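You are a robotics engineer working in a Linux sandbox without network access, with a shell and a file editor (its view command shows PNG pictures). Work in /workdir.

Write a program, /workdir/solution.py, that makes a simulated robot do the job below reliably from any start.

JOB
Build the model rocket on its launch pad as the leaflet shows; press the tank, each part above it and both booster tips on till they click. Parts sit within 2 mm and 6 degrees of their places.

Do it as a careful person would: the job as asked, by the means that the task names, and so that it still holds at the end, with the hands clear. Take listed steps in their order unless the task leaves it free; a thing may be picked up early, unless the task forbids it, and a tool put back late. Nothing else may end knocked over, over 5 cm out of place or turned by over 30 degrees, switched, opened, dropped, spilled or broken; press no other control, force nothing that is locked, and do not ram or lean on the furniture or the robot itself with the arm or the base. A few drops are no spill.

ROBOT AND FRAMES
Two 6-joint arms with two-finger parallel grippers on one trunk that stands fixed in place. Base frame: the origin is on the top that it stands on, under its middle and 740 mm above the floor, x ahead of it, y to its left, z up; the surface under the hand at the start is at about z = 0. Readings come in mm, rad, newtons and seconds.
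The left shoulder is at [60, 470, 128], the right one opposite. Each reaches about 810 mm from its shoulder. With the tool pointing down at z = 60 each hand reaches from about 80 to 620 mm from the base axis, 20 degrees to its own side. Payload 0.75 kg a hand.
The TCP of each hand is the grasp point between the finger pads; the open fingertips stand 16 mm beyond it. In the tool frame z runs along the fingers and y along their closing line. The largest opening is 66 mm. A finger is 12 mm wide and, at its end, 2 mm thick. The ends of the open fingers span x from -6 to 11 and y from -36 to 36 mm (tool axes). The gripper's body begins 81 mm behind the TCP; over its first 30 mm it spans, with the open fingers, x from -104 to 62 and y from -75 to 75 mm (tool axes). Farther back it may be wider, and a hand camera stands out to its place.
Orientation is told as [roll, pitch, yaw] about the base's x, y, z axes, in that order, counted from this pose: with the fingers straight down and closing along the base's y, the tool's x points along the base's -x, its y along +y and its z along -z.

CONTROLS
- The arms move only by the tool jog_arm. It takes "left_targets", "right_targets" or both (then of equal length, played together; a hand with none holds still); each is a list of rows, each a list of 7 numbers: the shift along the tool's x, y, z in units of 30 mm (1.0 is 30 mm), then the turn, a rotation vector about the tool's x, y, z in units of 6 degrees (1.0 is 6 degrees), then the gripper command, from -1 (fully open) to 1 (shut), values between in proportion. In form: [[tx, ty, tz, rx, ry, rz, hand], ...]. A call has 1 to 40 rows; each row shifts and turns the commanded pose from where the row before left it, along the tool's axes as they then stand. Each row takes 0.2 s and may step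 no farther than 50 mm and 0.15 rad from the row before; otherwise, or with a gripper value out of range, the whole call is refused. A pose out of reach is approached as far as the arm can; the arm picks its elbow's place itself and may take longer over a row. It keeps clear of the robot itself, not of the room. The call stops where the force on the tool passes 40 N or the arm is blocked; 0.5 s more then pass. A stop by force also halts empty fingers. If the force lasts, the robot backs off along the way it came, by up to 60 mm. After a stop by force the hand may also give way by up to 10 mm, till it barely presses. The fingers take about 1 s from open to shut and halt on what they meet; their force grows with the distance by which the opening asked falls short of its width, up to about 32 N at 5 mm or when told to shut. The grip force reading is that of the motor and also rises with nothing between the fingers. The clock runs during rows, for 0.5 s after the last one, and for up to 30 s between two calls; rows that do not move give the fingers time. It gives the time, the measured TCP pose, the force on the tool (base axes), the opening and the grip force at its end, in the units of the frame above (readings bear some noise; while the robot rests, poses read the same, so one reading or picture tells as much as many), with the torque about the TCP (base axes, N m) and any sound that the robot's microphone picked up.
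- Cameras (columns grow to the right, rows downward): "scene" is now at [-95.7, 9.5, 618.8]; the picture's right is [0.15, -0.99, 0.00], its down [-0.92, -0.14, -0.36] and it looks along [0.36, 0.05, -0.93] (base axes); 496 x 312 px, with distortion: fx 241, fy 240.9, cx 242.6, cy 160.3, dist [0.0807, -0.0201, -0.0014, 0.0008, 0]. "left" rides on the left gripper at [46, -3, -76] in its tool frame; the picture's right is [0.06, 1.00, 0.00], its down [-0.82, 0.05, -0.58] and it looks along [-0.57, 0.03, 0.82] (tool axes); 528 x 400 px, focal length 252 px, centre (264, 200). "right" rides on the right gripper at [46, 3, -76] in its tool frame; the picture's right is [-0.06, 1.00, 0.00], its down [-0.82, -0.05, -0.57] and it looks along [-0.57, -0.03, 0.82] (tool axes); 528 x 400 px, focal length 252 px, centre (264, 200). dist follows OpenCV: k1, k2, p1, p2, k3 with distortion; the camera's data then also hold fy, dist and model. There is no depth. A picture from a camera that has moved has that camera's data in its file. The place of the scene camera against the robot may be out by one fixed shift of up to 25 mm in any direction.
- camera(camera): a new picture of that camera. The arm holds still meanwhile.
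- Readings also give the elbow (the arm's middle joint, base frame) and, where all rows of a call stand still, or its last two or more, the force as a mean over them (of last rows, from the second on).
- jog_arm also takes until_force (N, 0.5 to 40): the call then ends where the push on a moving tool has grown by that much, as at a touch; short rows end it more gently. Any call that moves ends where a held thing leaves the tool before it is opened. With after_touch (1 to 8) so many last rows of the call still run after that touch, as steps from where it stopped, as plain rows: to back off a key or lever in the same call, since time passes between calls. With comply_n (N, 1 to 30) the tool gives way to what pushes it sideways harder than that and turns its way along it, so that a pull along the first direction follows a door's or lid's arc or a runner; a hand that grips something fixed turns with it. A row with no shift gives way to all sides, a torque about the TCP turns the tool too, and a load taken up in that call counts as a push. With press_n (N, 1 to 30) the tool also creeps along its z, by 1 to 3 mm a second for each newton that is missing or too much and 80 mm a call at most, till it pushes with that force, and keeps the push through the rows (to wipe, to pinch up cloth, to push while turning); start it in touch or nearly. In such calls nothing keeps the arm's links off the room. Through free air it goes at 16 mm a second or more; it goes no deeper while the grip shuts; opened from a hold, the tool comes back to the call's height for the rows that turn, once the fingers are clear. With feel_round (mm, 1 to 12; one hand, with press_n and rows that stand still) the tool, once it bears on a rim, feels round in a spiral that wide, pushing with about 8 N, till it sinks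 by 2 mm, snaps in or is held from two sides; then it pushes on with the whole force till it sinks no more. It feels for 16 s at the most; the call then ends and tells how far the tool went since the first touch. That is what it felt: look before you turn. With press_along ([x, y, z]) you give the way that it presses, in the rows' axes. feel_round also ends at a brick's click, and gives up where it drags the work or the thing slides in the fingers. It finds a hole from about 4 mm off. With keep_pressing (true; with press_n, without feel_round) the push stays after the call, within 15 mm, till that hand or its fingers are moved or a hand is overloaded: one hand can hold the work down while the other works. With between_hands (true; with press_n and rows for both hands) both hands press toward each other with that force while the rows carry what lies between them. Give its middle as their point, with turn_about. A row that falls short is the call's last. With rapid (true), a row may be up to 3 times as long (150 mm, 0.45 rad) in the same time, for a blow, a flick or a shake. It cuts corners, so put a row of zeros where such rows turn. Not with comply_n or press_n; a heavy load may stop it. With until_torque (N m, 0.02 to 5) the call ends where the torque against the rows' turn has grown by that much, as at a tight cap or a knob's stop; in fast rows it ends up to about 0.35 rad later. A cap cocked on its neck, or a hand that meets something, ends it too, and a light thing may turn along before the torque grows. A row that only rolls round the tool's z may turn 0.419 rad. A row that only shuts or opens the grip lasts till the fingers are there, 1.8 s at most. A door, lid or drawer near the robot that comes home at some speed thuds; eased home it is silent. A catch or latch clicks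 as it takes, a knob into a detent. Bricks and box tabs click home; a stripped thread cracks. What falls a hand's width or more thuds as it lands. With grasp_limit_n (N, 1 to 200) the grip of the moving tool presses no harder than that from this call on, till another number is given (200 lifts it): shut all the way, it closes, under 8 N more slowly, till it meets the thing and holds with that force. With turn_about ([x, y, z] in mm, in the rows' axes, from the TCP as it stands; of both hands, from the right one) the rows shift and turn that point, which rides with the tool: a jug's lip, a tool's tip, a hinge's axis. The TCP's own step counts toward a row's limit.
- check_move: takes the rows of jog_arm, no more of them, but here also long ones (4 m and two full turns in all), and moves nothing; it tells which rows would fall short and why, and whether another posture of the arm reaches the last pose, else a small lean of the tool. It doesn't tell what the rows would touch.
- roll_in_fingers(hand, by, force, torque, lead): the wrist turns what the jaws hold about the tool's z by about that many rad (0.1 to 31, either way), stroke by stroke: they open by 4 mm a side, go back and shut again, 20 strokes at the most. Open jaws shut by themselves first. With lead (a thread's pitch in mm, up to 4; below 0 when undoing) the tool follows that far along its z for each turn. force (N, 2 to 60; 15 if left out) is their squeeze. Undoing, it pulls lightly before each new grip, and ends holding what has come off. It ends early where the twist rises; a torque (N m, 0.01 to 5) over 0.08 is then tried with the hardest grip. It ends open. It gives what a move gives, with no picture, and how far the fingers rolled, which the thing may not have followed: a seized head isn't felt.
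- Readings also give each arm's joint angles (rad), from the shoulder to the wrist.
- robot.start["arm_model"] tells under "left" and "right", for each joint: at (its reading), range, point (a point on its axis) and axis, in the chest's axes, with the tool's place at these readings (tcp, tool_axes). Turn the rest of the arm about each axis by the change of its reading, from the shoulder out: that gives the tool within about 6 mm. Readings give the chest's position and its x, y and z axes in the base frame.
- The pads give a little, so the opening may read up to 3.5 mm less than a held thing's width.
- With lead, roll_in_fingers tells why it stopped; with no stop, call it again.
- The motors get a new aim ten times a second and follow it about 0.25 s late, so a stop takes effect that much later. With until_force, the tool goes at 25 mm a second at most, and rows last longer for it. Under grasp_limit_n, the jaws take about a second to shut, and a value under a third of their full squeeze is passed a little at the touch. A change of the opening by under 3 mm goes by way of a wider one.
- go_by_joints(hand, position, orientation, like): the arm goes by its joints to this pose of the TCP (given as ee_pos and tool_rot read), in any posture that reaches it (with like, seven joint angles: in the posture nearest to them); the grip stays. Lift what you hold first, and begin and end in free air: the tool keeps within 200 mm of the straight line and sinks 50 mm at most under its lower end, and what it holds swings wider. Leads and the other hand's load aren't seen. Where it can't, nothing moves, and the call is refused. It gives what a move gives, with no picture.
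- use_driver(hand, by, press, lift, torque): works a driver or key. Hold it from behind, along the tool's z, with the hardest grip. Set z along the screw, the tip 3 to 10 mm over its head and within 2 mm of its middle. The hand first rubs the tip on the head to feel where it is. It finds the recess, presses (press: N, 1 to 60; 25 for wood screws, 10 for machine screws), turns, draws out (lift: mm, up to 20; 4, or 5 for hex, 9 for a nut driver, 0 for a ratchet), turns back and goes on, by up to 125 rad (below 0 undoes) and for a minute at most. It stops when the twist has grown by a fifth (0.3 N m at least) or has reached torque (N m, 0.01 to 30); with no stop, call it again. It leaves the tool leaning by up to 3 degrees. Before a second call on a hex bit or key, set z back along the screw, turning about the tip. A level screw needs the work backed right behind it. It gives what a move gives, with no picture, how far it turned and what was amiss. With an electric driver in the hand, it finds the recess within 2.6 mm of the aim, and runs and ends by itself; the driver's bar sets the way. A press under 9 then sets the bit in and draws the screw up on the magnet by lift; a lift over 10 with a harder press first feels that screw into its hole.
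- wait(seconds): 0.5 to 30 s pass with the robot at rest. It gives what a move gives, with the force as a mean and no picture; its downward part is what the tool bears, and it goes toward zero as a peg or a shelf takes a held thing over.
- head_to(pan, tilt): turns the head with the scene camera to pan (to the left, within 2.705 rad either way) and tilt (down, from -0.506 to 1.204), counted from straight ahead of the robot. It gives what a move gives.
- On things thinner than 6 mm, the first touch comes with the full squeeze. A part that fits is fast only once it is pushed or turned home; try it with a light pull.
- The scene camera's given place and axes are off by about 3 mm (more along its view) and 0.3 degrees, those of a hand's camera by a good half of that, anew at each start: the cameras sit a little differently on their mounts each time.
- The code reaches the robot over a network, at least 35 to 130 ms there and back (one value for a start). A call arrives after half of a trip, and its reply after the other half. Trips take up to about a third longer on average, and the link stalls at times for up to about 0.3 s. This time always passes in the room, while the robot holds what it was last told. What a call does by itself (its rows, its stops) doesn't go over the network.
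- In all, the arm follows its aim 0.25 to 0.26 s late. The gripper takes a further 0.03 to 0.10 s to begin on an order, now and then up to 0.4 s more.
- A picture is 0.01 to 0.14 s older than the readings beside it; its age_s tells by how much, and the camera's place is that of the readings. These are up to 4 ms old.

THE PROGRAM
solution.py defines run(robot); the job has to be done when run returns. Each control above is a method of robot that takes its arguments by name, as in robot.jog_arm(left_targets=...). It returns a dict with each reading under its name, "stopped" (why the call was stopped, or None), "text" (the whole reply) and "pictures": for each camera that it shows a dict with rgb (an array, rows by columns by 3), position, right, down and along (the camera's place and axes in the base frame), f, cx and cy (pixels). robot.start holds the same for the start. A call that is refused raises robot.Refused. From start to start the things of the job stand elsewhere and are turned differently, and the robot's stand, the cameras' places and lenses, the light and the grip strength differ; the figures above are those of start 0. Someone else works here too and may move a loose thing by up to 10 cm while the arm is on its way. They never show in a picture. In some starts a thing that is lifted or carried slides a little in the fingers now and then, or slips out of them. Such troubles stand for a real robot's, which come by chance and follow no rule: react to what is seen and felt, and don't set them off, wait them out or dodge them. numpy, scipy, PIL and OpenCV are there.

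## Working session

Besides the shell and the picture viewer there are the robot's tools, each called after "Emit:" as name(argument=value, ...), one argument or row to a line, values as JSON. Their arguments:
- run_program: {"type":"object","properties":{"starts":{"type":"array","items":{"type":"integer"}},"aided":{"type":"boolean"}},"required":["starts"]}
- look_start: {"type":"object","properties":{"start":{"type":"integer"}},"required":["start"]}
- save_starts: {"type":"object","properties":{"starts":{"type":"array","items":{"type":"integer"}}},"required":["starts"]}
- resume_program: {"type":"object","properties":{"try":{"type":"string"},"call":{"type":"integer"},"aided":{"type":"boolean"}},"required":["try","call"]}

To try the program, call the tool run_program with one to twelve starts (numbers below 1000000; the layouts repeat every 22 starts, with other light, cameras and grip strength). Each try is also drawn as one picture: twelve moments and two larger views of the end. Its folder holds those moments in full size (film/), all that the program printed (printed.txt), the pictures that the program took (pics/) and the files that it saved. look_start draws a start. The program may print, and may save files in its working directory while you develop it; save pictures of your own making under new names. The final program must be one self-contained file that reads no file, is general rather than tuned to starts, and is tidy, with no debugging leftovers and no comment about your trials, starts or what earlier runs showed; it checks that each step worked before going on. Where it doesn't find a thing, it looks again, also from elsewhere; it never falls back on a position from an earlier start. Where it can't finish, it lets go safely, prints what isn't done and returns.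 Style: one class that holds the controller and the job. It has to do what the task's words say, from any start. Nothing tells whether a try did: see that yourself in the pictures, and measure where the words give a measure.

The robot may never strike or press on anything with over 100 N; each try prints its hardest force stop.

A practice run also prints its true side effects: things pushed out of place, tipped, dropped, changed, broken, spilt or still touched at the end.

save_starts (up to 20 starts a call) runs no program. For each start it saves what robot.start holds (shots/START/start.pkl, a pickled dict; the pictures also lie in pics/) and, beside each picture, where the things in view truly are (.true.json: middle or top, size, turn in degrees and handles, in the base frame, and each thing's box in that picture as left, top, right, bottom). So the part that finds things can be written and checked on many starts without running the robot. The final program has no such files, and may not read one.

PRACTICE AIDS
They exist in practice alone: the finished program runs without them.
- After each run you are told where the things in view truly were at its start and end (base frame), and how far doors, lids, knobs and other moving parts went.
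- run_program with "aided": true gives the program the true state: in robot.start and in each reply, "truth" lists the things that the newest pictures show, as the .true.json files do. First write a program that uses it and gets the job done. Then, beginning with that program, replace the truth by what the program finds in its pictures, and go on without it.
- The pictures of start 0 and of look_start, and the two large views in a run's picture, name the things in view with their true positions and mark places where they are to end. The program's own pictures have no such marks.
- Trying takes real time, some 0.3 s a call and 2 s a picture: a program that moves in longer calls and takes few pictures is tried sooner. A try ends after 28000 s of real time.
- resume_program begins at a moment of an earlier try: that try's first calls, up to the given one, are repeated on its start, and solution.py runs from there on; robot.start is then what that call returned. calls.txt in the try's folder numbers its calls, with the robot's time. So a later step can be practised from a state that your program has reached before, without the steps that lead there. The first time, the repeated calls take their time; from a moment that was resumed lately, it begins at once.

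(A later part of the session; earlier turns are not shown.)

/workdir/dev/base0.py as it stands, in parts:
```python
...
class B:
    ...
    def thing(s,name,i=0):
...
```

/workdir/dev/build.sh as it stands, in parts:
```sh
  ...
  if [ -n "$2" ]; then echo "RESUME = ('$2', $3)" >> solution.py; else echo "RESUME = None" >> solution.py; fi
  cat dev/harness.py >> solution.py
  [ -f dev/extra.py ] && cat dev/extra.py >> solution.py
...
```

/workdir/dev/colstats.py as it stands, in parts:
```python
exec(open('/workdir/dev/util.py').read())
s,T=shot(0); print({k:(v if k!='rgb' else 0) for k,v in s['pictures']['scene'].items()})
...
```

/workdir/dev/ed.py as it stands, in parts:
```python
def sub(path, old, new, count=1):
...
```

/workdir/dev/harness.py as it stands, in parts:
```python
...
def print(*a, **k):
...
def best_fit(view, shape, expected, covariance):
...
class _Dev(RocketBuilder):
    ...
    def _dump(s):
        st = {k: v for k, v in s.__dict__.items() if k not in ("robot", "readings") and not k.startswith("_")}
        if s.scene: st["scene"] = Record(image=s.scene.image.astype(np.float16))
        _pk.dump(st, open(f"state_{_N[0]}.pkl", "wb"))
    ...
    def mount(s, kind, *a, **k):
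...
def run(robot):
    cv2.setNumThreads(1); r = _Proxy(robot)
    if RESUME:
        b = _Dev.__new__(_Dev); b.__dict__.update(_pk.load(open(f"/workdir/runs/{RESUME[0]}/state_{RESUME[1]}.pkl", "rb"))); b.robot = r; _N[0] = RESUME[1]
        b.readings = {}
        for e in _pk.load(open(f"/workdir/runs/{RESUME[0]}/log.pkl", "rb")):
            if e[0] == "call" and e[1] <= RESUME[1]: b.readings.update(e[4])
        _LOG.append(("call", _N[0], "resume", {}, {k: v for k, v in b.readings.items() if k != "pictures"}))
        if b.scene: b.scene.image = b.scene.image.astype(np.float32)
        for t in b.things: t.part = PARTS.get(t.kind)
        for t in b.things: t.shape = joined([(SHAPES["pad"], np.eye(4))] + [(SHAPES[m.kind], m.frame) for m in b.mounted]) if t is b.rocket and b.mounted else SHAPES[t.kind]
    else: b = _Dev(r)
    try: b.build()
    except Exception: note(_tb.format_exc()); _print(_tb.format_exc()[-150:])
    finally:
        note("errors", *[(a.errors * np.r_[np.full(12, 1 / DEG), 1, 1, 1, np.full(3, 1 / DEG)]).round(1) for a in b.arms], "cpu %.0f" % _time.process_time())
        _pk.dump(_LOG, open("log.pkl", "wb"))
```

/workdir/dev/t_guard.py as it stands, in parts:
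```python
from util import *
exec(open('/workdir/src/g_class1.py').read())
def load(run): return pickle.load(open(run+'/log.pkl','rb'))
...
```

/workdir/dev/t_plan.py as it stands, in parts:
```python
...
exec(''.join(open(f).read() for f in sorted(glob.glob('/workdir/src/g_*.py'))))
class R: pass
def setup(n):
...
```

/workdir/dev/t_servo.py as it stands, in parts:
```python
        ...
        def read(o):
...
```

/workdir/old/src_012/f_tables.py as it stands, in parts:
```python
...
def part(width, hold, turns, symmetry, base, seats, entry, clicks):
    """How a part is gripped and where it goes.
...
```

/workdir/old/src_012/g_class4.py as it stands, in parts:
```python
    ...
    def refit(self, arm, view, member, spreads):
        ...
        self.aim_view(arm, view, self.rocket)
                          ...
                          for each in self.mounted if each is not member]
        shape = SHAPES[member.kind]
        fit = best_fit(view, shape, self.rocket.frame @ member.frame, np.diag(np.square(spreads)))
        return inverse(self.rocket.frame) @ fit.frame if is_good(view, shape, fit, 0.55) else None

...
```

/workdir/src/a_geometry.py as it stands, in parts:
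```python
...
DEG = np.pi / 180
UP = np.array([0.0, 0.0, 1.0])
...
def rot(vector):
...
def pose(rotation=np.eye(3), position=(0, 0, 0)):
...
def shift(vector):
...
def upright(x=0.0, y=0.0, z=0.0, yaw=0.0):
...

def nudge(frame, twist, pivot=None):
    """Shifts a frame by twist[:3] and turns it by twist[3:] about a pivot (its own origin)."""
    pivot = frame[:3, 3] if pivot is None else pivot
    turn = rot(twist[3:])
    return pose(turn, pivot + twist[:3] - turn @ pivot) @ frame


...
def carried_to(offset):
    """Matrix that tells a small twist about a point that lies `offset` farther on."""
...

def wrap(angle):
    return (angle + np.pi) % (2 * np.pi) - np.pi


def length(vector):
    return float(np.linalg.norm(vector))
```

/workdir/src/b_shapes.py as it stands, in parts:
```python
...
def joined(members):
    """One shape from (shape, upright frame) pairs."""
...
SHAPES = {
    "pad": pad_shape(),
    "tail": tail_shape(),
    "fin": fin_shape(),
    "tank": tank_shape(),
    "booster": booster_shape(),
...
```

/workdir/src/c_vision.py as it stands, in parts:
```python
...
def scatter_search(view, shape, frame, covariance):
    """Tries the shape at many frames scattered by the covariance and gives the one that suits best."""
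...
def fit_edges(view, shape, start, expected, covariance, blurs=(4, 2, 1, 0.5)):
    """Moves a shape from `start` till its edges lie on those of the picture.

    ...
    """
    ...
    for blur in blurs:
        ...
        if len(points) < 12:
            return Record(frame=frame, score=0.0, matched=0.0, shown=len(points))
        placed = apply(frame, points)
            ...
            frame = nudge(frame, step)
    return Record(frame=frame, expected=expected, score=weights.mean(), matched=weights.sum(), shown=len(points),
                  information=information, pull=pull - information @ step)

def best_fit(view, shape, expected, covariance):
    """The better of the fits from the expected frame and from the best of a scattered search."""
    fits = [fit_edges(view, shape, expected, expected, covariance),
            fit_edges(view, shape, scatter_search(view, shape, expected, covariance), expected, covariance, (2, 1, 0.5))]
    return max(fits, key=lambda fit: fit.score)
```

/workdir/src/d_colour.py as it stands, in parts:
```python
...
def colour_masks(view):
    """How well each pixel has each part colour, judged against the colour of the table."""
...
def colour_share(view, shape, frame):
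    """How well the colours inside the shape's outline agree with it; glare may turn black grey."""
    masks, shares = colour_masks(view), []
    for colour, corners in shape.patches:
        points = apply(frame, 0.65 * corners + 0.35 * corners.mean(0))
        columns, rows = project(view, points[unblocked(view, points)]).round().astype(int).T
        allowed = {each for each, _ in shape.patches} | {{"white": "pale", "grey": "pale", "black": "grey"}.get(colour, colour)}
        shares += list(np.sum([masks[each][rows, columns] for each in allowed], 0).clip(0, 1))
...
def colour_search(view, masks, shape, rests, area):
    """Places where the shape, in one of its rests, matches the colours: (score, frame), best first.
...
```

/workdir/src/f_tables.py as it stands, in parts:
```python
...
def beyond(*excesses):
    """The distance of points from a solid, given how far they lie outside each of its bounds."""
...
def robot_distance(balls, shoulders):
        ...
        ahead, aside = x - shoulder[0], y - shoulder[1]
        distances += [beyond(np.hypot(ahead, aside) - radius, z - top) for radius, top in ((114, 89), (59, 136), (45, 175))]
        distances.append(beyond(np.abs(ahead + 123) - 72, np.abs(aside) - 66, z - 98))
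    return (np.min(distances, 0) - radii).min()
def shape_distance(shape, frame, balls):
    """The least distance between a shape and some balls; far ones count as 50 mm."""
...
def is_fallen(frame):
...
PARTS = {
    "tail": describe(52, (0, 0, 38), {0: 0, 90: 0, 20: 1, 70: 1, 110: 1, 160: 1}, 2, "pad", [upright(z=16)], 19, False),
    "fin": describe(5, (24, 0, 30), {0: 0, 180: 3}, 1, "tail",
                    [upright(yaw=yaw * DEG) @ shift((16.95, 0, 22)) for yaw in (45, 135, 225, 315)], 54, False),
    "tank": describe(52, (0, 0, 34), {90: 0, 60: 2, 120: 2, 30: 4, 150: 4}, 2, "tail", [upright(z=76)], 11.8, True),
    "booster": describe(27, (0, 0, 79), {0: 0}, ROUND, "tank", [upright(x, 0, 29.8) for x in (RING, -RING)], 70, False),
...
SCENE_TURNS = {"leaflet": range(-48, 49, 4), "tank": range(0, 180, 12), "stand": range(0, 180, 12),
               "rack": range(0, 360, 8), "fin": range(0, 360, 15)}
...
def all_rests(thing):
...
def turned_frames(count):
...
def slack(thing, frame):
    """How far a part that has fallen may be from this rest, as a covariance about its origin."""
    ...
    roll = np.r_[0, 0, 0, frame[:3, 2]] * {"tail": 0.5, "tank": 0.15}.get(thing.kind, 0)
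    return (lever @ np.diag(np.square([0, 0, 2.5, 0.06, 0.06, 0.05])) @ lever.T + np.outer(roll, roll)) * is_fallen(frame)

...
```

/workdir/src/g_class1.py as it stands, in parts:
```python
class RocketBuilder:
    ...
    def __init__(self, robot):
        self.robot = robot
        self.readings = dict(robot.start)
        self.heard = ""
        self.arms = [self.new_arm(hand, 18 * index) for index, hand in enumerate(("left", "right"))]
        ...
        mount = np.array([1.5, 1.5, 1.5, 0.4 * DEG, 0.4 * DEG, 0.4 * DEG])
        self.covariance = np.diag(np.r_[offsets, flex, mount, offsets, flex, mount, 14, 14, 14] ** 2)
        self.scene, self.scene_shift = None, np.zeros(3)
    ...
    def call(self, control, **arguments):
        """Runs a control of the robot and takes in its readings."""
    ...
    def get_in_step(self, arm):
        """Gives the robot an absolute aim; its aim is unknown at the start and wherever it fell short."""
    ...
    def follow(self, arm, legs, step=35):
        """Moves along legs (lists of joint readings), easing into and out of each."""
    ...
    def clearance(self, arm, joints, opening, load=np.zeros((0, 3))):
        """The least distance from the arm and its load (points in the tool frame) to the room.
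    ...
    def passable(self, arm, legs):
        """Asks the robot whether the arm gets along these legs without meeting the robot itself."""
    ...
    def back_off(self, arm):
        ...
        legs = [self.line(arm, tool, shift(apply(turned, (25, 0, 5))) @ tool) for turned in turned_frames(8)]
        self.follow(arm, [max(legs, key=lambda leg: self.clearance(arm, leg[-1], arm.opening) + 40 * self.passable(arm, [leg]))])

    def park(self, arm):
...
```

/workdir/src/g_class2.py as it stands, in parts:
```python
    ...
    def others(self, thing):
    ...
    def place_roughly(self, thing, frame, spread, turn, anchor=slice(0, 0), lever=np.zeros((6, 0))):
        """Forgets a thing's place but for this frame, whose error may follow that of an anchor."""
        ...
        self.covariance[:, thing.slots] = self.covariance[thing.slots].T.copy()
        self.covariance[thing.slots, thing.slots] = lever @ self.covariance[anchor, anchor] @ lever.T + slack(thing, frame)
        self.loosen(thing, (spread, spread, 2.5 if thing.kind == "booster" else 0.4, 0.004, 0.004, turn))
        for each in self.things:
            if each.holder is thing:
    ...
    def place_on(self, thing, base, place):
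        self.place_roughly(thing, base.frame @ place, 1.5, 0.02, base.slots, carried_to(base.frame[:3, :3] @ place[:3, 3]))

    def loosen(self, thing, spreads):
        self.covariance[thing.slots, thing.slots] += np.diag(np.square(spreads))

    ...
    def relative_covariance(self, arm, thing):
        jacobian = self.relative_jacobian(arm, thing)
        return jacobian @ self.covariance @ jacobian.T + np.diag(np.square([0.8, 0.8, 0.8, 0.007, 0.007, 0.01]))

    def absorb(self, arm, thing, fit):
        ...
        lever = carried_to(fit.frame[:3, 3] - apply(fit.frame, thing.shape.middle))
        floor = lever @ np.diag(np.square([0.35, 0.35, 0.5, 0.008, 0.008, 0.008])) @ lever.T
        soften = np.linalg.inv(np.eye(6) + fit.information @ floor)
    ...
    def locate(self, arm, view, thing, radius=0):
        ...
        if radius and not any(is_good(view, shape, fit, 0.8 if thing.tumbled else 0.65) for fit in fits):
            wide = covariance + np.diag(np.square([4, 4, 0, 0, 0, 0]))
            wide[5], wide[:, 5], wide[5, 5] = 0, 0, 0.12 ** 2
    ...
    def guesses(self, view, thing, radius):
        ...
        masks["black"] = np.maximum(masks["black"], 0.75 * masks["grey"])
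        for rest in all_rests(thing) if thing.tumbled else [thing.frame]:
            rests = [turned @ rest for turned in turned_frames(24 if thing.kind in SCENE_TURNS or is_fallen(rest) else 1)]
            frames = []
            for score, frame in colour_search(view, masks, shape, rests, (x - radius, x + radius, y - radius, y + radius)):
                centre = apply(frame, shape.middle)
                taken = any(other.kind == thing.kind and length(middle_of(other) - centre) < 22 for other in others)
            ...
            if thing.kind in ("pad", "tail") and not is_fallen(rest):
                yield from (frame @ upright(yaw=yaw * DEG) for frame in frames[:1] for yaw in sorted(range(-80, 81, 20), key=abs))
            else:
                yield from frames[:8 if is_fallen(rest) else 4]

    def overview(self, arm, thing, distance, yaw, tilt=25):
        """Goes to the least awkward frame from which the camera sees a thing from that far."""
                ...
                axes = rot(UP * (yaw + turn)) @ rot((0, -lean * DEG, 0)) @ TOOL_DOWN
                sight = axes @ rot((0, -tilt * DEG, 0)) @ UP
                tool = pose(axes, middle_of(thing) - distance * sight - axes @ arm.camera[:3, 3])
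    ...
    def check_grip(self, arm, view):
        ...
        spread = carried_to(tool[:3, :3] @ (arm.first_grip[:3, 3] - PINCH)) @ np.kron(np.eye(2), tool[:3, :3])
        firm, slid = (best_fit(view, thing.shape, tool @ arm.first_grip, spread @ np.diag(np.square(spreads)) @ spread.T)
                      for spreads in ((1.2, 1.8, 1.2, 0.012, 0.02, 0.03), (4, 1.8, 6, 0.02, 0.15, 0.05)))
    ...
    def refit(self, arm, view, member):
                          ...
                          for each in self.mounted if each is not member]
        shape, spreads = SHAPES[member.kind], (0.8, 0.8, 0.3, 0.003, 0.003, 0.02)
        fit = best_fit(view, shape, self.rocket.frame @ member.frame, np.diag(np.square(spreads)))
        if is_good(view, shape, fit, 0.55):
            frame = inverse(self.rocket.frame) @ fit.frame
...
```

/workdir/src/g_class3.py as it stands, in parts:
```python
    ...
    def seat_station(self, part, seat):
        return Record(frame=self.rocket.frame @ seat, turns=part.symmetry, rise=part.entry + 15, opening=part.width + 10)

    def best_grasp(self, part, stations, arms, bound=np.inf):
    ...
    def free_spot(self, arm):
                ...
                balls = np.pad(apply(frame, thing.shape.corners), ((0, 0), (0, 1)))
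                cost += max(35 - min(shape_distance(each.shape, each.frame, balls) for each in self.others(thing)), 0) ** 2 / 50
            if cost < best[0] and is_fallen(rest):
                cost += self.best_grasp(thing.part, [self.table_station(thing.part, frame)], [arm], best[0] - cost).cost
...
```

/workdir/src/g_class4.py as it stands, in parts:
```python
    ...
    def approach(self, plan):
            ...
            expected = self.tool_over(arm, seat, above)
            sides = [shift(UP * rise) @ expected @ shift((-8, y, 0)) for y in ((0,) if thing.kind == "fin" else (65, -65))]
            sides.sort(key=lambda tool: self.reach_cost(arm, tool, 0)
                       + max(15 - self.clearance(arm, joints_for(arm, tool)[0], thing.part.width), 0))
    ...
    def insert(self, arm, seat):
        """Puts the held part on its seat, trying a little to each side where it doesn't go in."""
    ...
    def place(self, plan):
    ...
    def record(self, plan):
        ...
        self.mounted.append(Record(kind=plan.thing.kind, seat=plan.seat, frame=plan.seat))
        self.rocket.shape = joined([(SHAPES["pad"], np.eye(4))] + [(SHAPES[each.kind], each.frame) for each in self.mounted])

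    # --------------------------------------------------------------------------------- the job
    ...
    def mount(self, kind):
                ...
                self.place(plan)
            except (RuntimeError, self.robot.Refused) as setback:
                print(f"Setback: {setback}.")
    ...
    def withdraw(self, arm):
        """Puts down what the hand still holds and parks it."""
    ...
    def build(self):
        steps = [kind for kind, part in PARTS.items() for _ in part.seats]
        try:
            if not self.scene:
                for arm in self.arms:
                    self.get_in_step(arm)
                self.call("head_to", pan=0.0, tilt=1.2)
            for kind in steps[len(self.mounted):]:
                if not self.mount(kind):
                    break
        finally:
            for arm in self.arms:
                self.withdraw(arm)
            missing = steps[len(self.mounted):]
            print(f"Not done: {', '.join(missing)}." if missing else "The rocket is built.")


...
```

```bash
cd /workdir; cat > /tmp/e5.py <<'EOF'
import sys; sys.path.insert(0,'/workdir/dev')
from ed import sub
sub('src/a_geometry.py', '''def nudge(frame, twist, pivot=None):
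    """Shifts a frame by twist[:3] and turns it by twist[3:] about a pivot (its own origin)."""
    pivot = frame[:3, 3] if pivot is None else pivot
    turn = rot(twist[3:])
    return pose(turn, pivot + twist[:3] - turn @ pivot) @ frame
''', '''def nudge(frame, twist):
    """Shifts a frame by twist[:3] and turns it by twist[3:] about its own origin."""
    return pose(rot(twist[3:]) @ frame[:3, :3], frame[:3, 3] + twist[:3])
''')
sub('src/a_geometry.py', '''def wrap(angle):
    return (angle + np.pi) % (2 * np.pi) - np.pi


''', '')
sub('src/a_geometry.py', '''def length(vector):''', '''def variances(*spreads):
    return np.diag(np.square(spreads))


def length(vector):''')
sub('src/c_vision.py', "matched=0.0, shown=len(points))", "matched=0.0)")
sub('src/c_vision.py', "matched=weights.sum(), shown=len(points),\n", "matched=weights.sum(),\n")
sub('src/c_vision.py', '''    fits = [fit_edges(view, shape, expected, expected, covariance),
            fit_edges(view, shape, scatter_search(view, shape, expected, covariance), expected, covariance, (2, 1, 0.5))]
''', '''    scattered = scatter_search(view, shape, expected, covariance)
    fits = [fit_edges(view, shape, expected, expected, covariance),
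            fit_edges(view, shape, scattered, expected, covariance, (2, 1, 0.5))]
''')
sub('src/d_colour.py', '''    masks, shares = colour_masks(view), []
''', '''    masks, shares, akin = colour_masks(view), [], {"white": "pale", "grey": "pale", "black": "grey"}
''')
sub('src/d_colour.py', '''{{"white": "pale", "grey": "pale", "black": "grey"}.get(colour, colour)}''', '''{akin.get(colour, colour)}''')
sub('src/f_tables.py', '''        distances += [beyond(np.hypot(ahead, aside) - radius, z - top) for radius, top in ((114, 89), (59, 136), (45, 175))]
''', '''        for radius, top in ((114, 89), (59, 136), (45, 175)):
            distances.append(beyond(np.hypot(ahead, aside) - radius, z - top))
''')
sub('src/f_tables.py', "np.diag(np.square([0, 0, 2.5, 0.06, 0.06, 0.05]))", "variances(0, 0, 2.5, 0.06, 0.06, 0.05)")
sub('src/g_class1.py', '''        self.follow(arm, [max(legs, key=lambda leg: self.clearance(arm, leg[-1], arm.opening) + 40 * self.passable(arm, [leg]))])
''', '''        merits = [self.clearance(arm, leg[-1], arm.opening) + 40 * self.passable(arm, [leg]) for leg in legs]
        self.follow(arm, [legs[np.argmax(merits)]])
''')
sub('src/g_class1.py', "np.diag(np.r_[offsets, flex, mount, offsets, flex, mount, 14, 14, 14] ** 2)", "variances(*offsets, *flex, *mount, *offsets, *flex, *mount, 14, 14, 14)")
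sub('src/g_class1.py', '''        self.robot = robot
''', '''        self.robot = robot
        self.setbacks = (RuntimeError, ValueError, cv2.error, robot.Refused)
''')
sub('src/g_class2.py', '''        self.covariance[thing.slots, thing.slots] = lever @ self.covariance[anchor, anchor] @ lever.T + slack(thing, frame)
''', '''        self.covariance[thing.slots, thing.slots] = lever @ self.covariance[anchor, anchor] @ lever.T
        self.covariance[thing.slots, thing.slots] += slack(thing, frame)
''')
sub('src/g_class2.py', '''        self.place_roughly(thing, base.frame @ place, 1.5, 0.02, base.slots, carried_to(base.frame[:3, :3] @ place[:3, 3]))
''', '''        lever = carried_to(base.frame[:3, :3] @ place[:3, 3])
        self.place_roughly(thing, base.frame @ place, 1.5, 0.02, base.slots, lever)
''')
sub('src/g_class2.py', "+= np.diag(np.square(spreads))", "+= variances(*spreads)")
sub('src/g_class2.py', "np.diag(np.square([0.8, 0.8, 0.8, 0.007, 0.007, 0.01]))", "variances(0.8, 0.8, 0.8, 0.007, 0.007, 0.01)")
sub('src/g_class2.py', "np.diag(np.square([0.35, 0.35, 0.5, 0.008, 0.008, 0.008]))", "variances(0.35, 0.35, 0.5, 0.008, 0.008, 0.008)")
sub('src/g_class2.py', "np.diag(np.square([4, 4, 0, 0, 0, 0]))", "variances(4, 4, 0, 0, 0, 0)")
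sub('src/g_class2.py', "spread @ np.diag(np.square(spreads)) @ spread.T", "spread @ variances(*spreads) @ spread.T")
sub('src/g_class2.py', '''        shape, spreads = SHAPES[member.kind], (0.8, 0.8, 0.3, 0.003, 0.003, 0.02)
        fit = best_fit(view, shape, self.rocket.frame @ member.frame, np.diag(np.square(spreads)))
''', '''        shape = SHAPES[member.kind]
        fit = best_fit(view, shape, self.rocket.frame @ member.frame, variances(0.8, 0.8, 0.3, 0.003, 0.003, 0.02))
''')
sub('src/g_class2.py', '''        for rest in all_rests(thing) if thing.tumbled else [thing.frame]:
            rests = [turned @ rest for turned in turned_frames(24 if thing.kind in SCENE_TURNS or is_fallen(rest) else 1)]
            frames = []
            for score, frame in colour_search(view, masks, shape, rests, (x - radius, x + radius, y - radius, y + radius)):
''', '''        area = (x - radius, x + radius, y - radius, y + radius)
        for rest in all_rests(thing) if thing.tumbled else [thing.frame]:
            turns, frames = turned_frames(24 if thing.kind in SCENE_TURNS or is_fallen(rest) else 1), []
            for score, frame in colour_search(view, masks, shape, [turned @ rest for turned in turns], area):
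''')
sub('src/g_class2.py', '''                yield from (frame @ upright(yaw=yaw * DEG) for frame in frames[:1] for yaw in sorted(range(-80, 81, 20), key=abs))
''', '''                yaws = sorted(range(-80, 81, 20), key=abs)
                yield from (frame @ upright(yaw=yaw * DEG) for frame in frames[:1] for yaw in yaws)
''')
sub('src/g_class2.py', "def overview(self, arm, thing, distance, yaw, tilt=25):", "def overview(self, arm, thing, distance, yaw):")
sub('src/g_class2.py', "rot((0, -tilt * DEG, 0)) @ UP", "rot((0, -25 * DEG, 0)) @ UP")
sub('src/g_class3.py', '''        return Record(frame=self.rocket.frame @ seat, turns=part.symmetry, rise=part.entry + 15, opening=part.width + 10)
''', '''        frame = self.rocket.frame @ seat
        return Record(frame=frame, turns=part.symmetry, rise=part.entry + 15, opening=part.width + 10)
''')
sub('src/g_class3.py', '''                cost += max(35 - min(shape_distance(each.shape, each.frame, balls) for each in self.others(thing)), 0) ** 2 / 50
''', '''                room = min(shape_distance(each.shape, each.frame, balls) for each in self.others(thing))
                cost += max(35 - room, 0) ** 2 / 50
''')
sub('src/g_class4.py', '''            sides = [shift(UP * rise) @ expected @ shift((-8, y, 0)) for y in ((0,) if thing.kind == "fin" else (65, -65))]
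''', '''            offsets = (0,) if thing.kind == "fin" else (65, -65)
            sides = [shift(UP * rise) @ expected @ shift((-8, y, 0)) for y in offsets]
''')
sub('src/g_class4.py', '''        self.rocket.shape = joined([(SHAPES["pad"], np.eye(4))] + [(SHAPES[each.kind], each.frame) for each in self.mounted])
''', '''        members = [(SHAPES[each.kind], each.frame) for each in self.mounted]
        self.rocket.shape = joined([(SHAPES["pad"], np.eye(4))] + members)
''')
s=open('/workdir/src/g_class4.py').read().replace("except (RuntimeError, self.robot.Refused) as setback:","except self.setbacks as setback:"); open('/workdir/src/g_class4.py','w').write(s)
sub('src/g_class4.py', '''        steps = [kind for kind, part in PARTS.items() for _ in part.seats]
        try:
            if not self.scene:
                for arm in self.arms:
                    self.get_in_step(arm)
                self.call("head_to", pan=0.0, tilt=1.2)
            for kind in steps[len(self.mounted):]:
                if not self.mount(kind):
                    break
        finally:
            for arm in self.arms:
                self.withdraw(arm)
            missing = steps[len(self.mounted):]
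            print(f"Not done: {', '.join(missing)}." if missing else "The rocket is built.")
''', '''        """Mounts the parts in the leaflet's order, as far as that goes, and clears the hands away."""
        for arm in self.arms:
            self.get_in_step(arm)
        self.call("head_to", pan=0.0, tilt=1.2)
        missing = [kind for kind, part in PARTS.items() for _ in part.seats]
        while missing and self.mount(missing[0]):
            del missing[0]
        for arm in self.arms:
            self.withdraw(arm)
        print(f"Not done: {', '.join(missing)}." if missing else "The rocket is built.")
''')
sub('dev/harness.py', '''if k not in ("robot", "readings")''', '''if k not in ("robot", "readings", "setbacks")''')
sub('dev/harness.py', '''b.robot = r; _N[0]''', '''b.robot = r; b.setbacks = (RuntimeError, ValueError, cv2.error, r.Refused); _N[0]''')
sub('dev/harness.py', '''    try: b.build()
''', '''    try:
        if RESUME:
            all(b.mount(k) for k in [k for k, p in PARTS.items() for _ in p.seats][len(b.mounted):]); [b.withdraw(a) for a in b.arms]
        else: b.build()
''')
sub('dev/t_plan.py', "class R: pass", "class R: Refused=KeyError")
EOF
python /tmp/e5.py; awk 'length>120 {print FILENAME":"FNR": "$0}' src/*.py; dev/build.sh dev; cd dev; python fake.py 3 | tail -3; python fake.py 9 | tail -3
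```

```text
1867 solution.py
The rocket is built.
The rocket is built.
```

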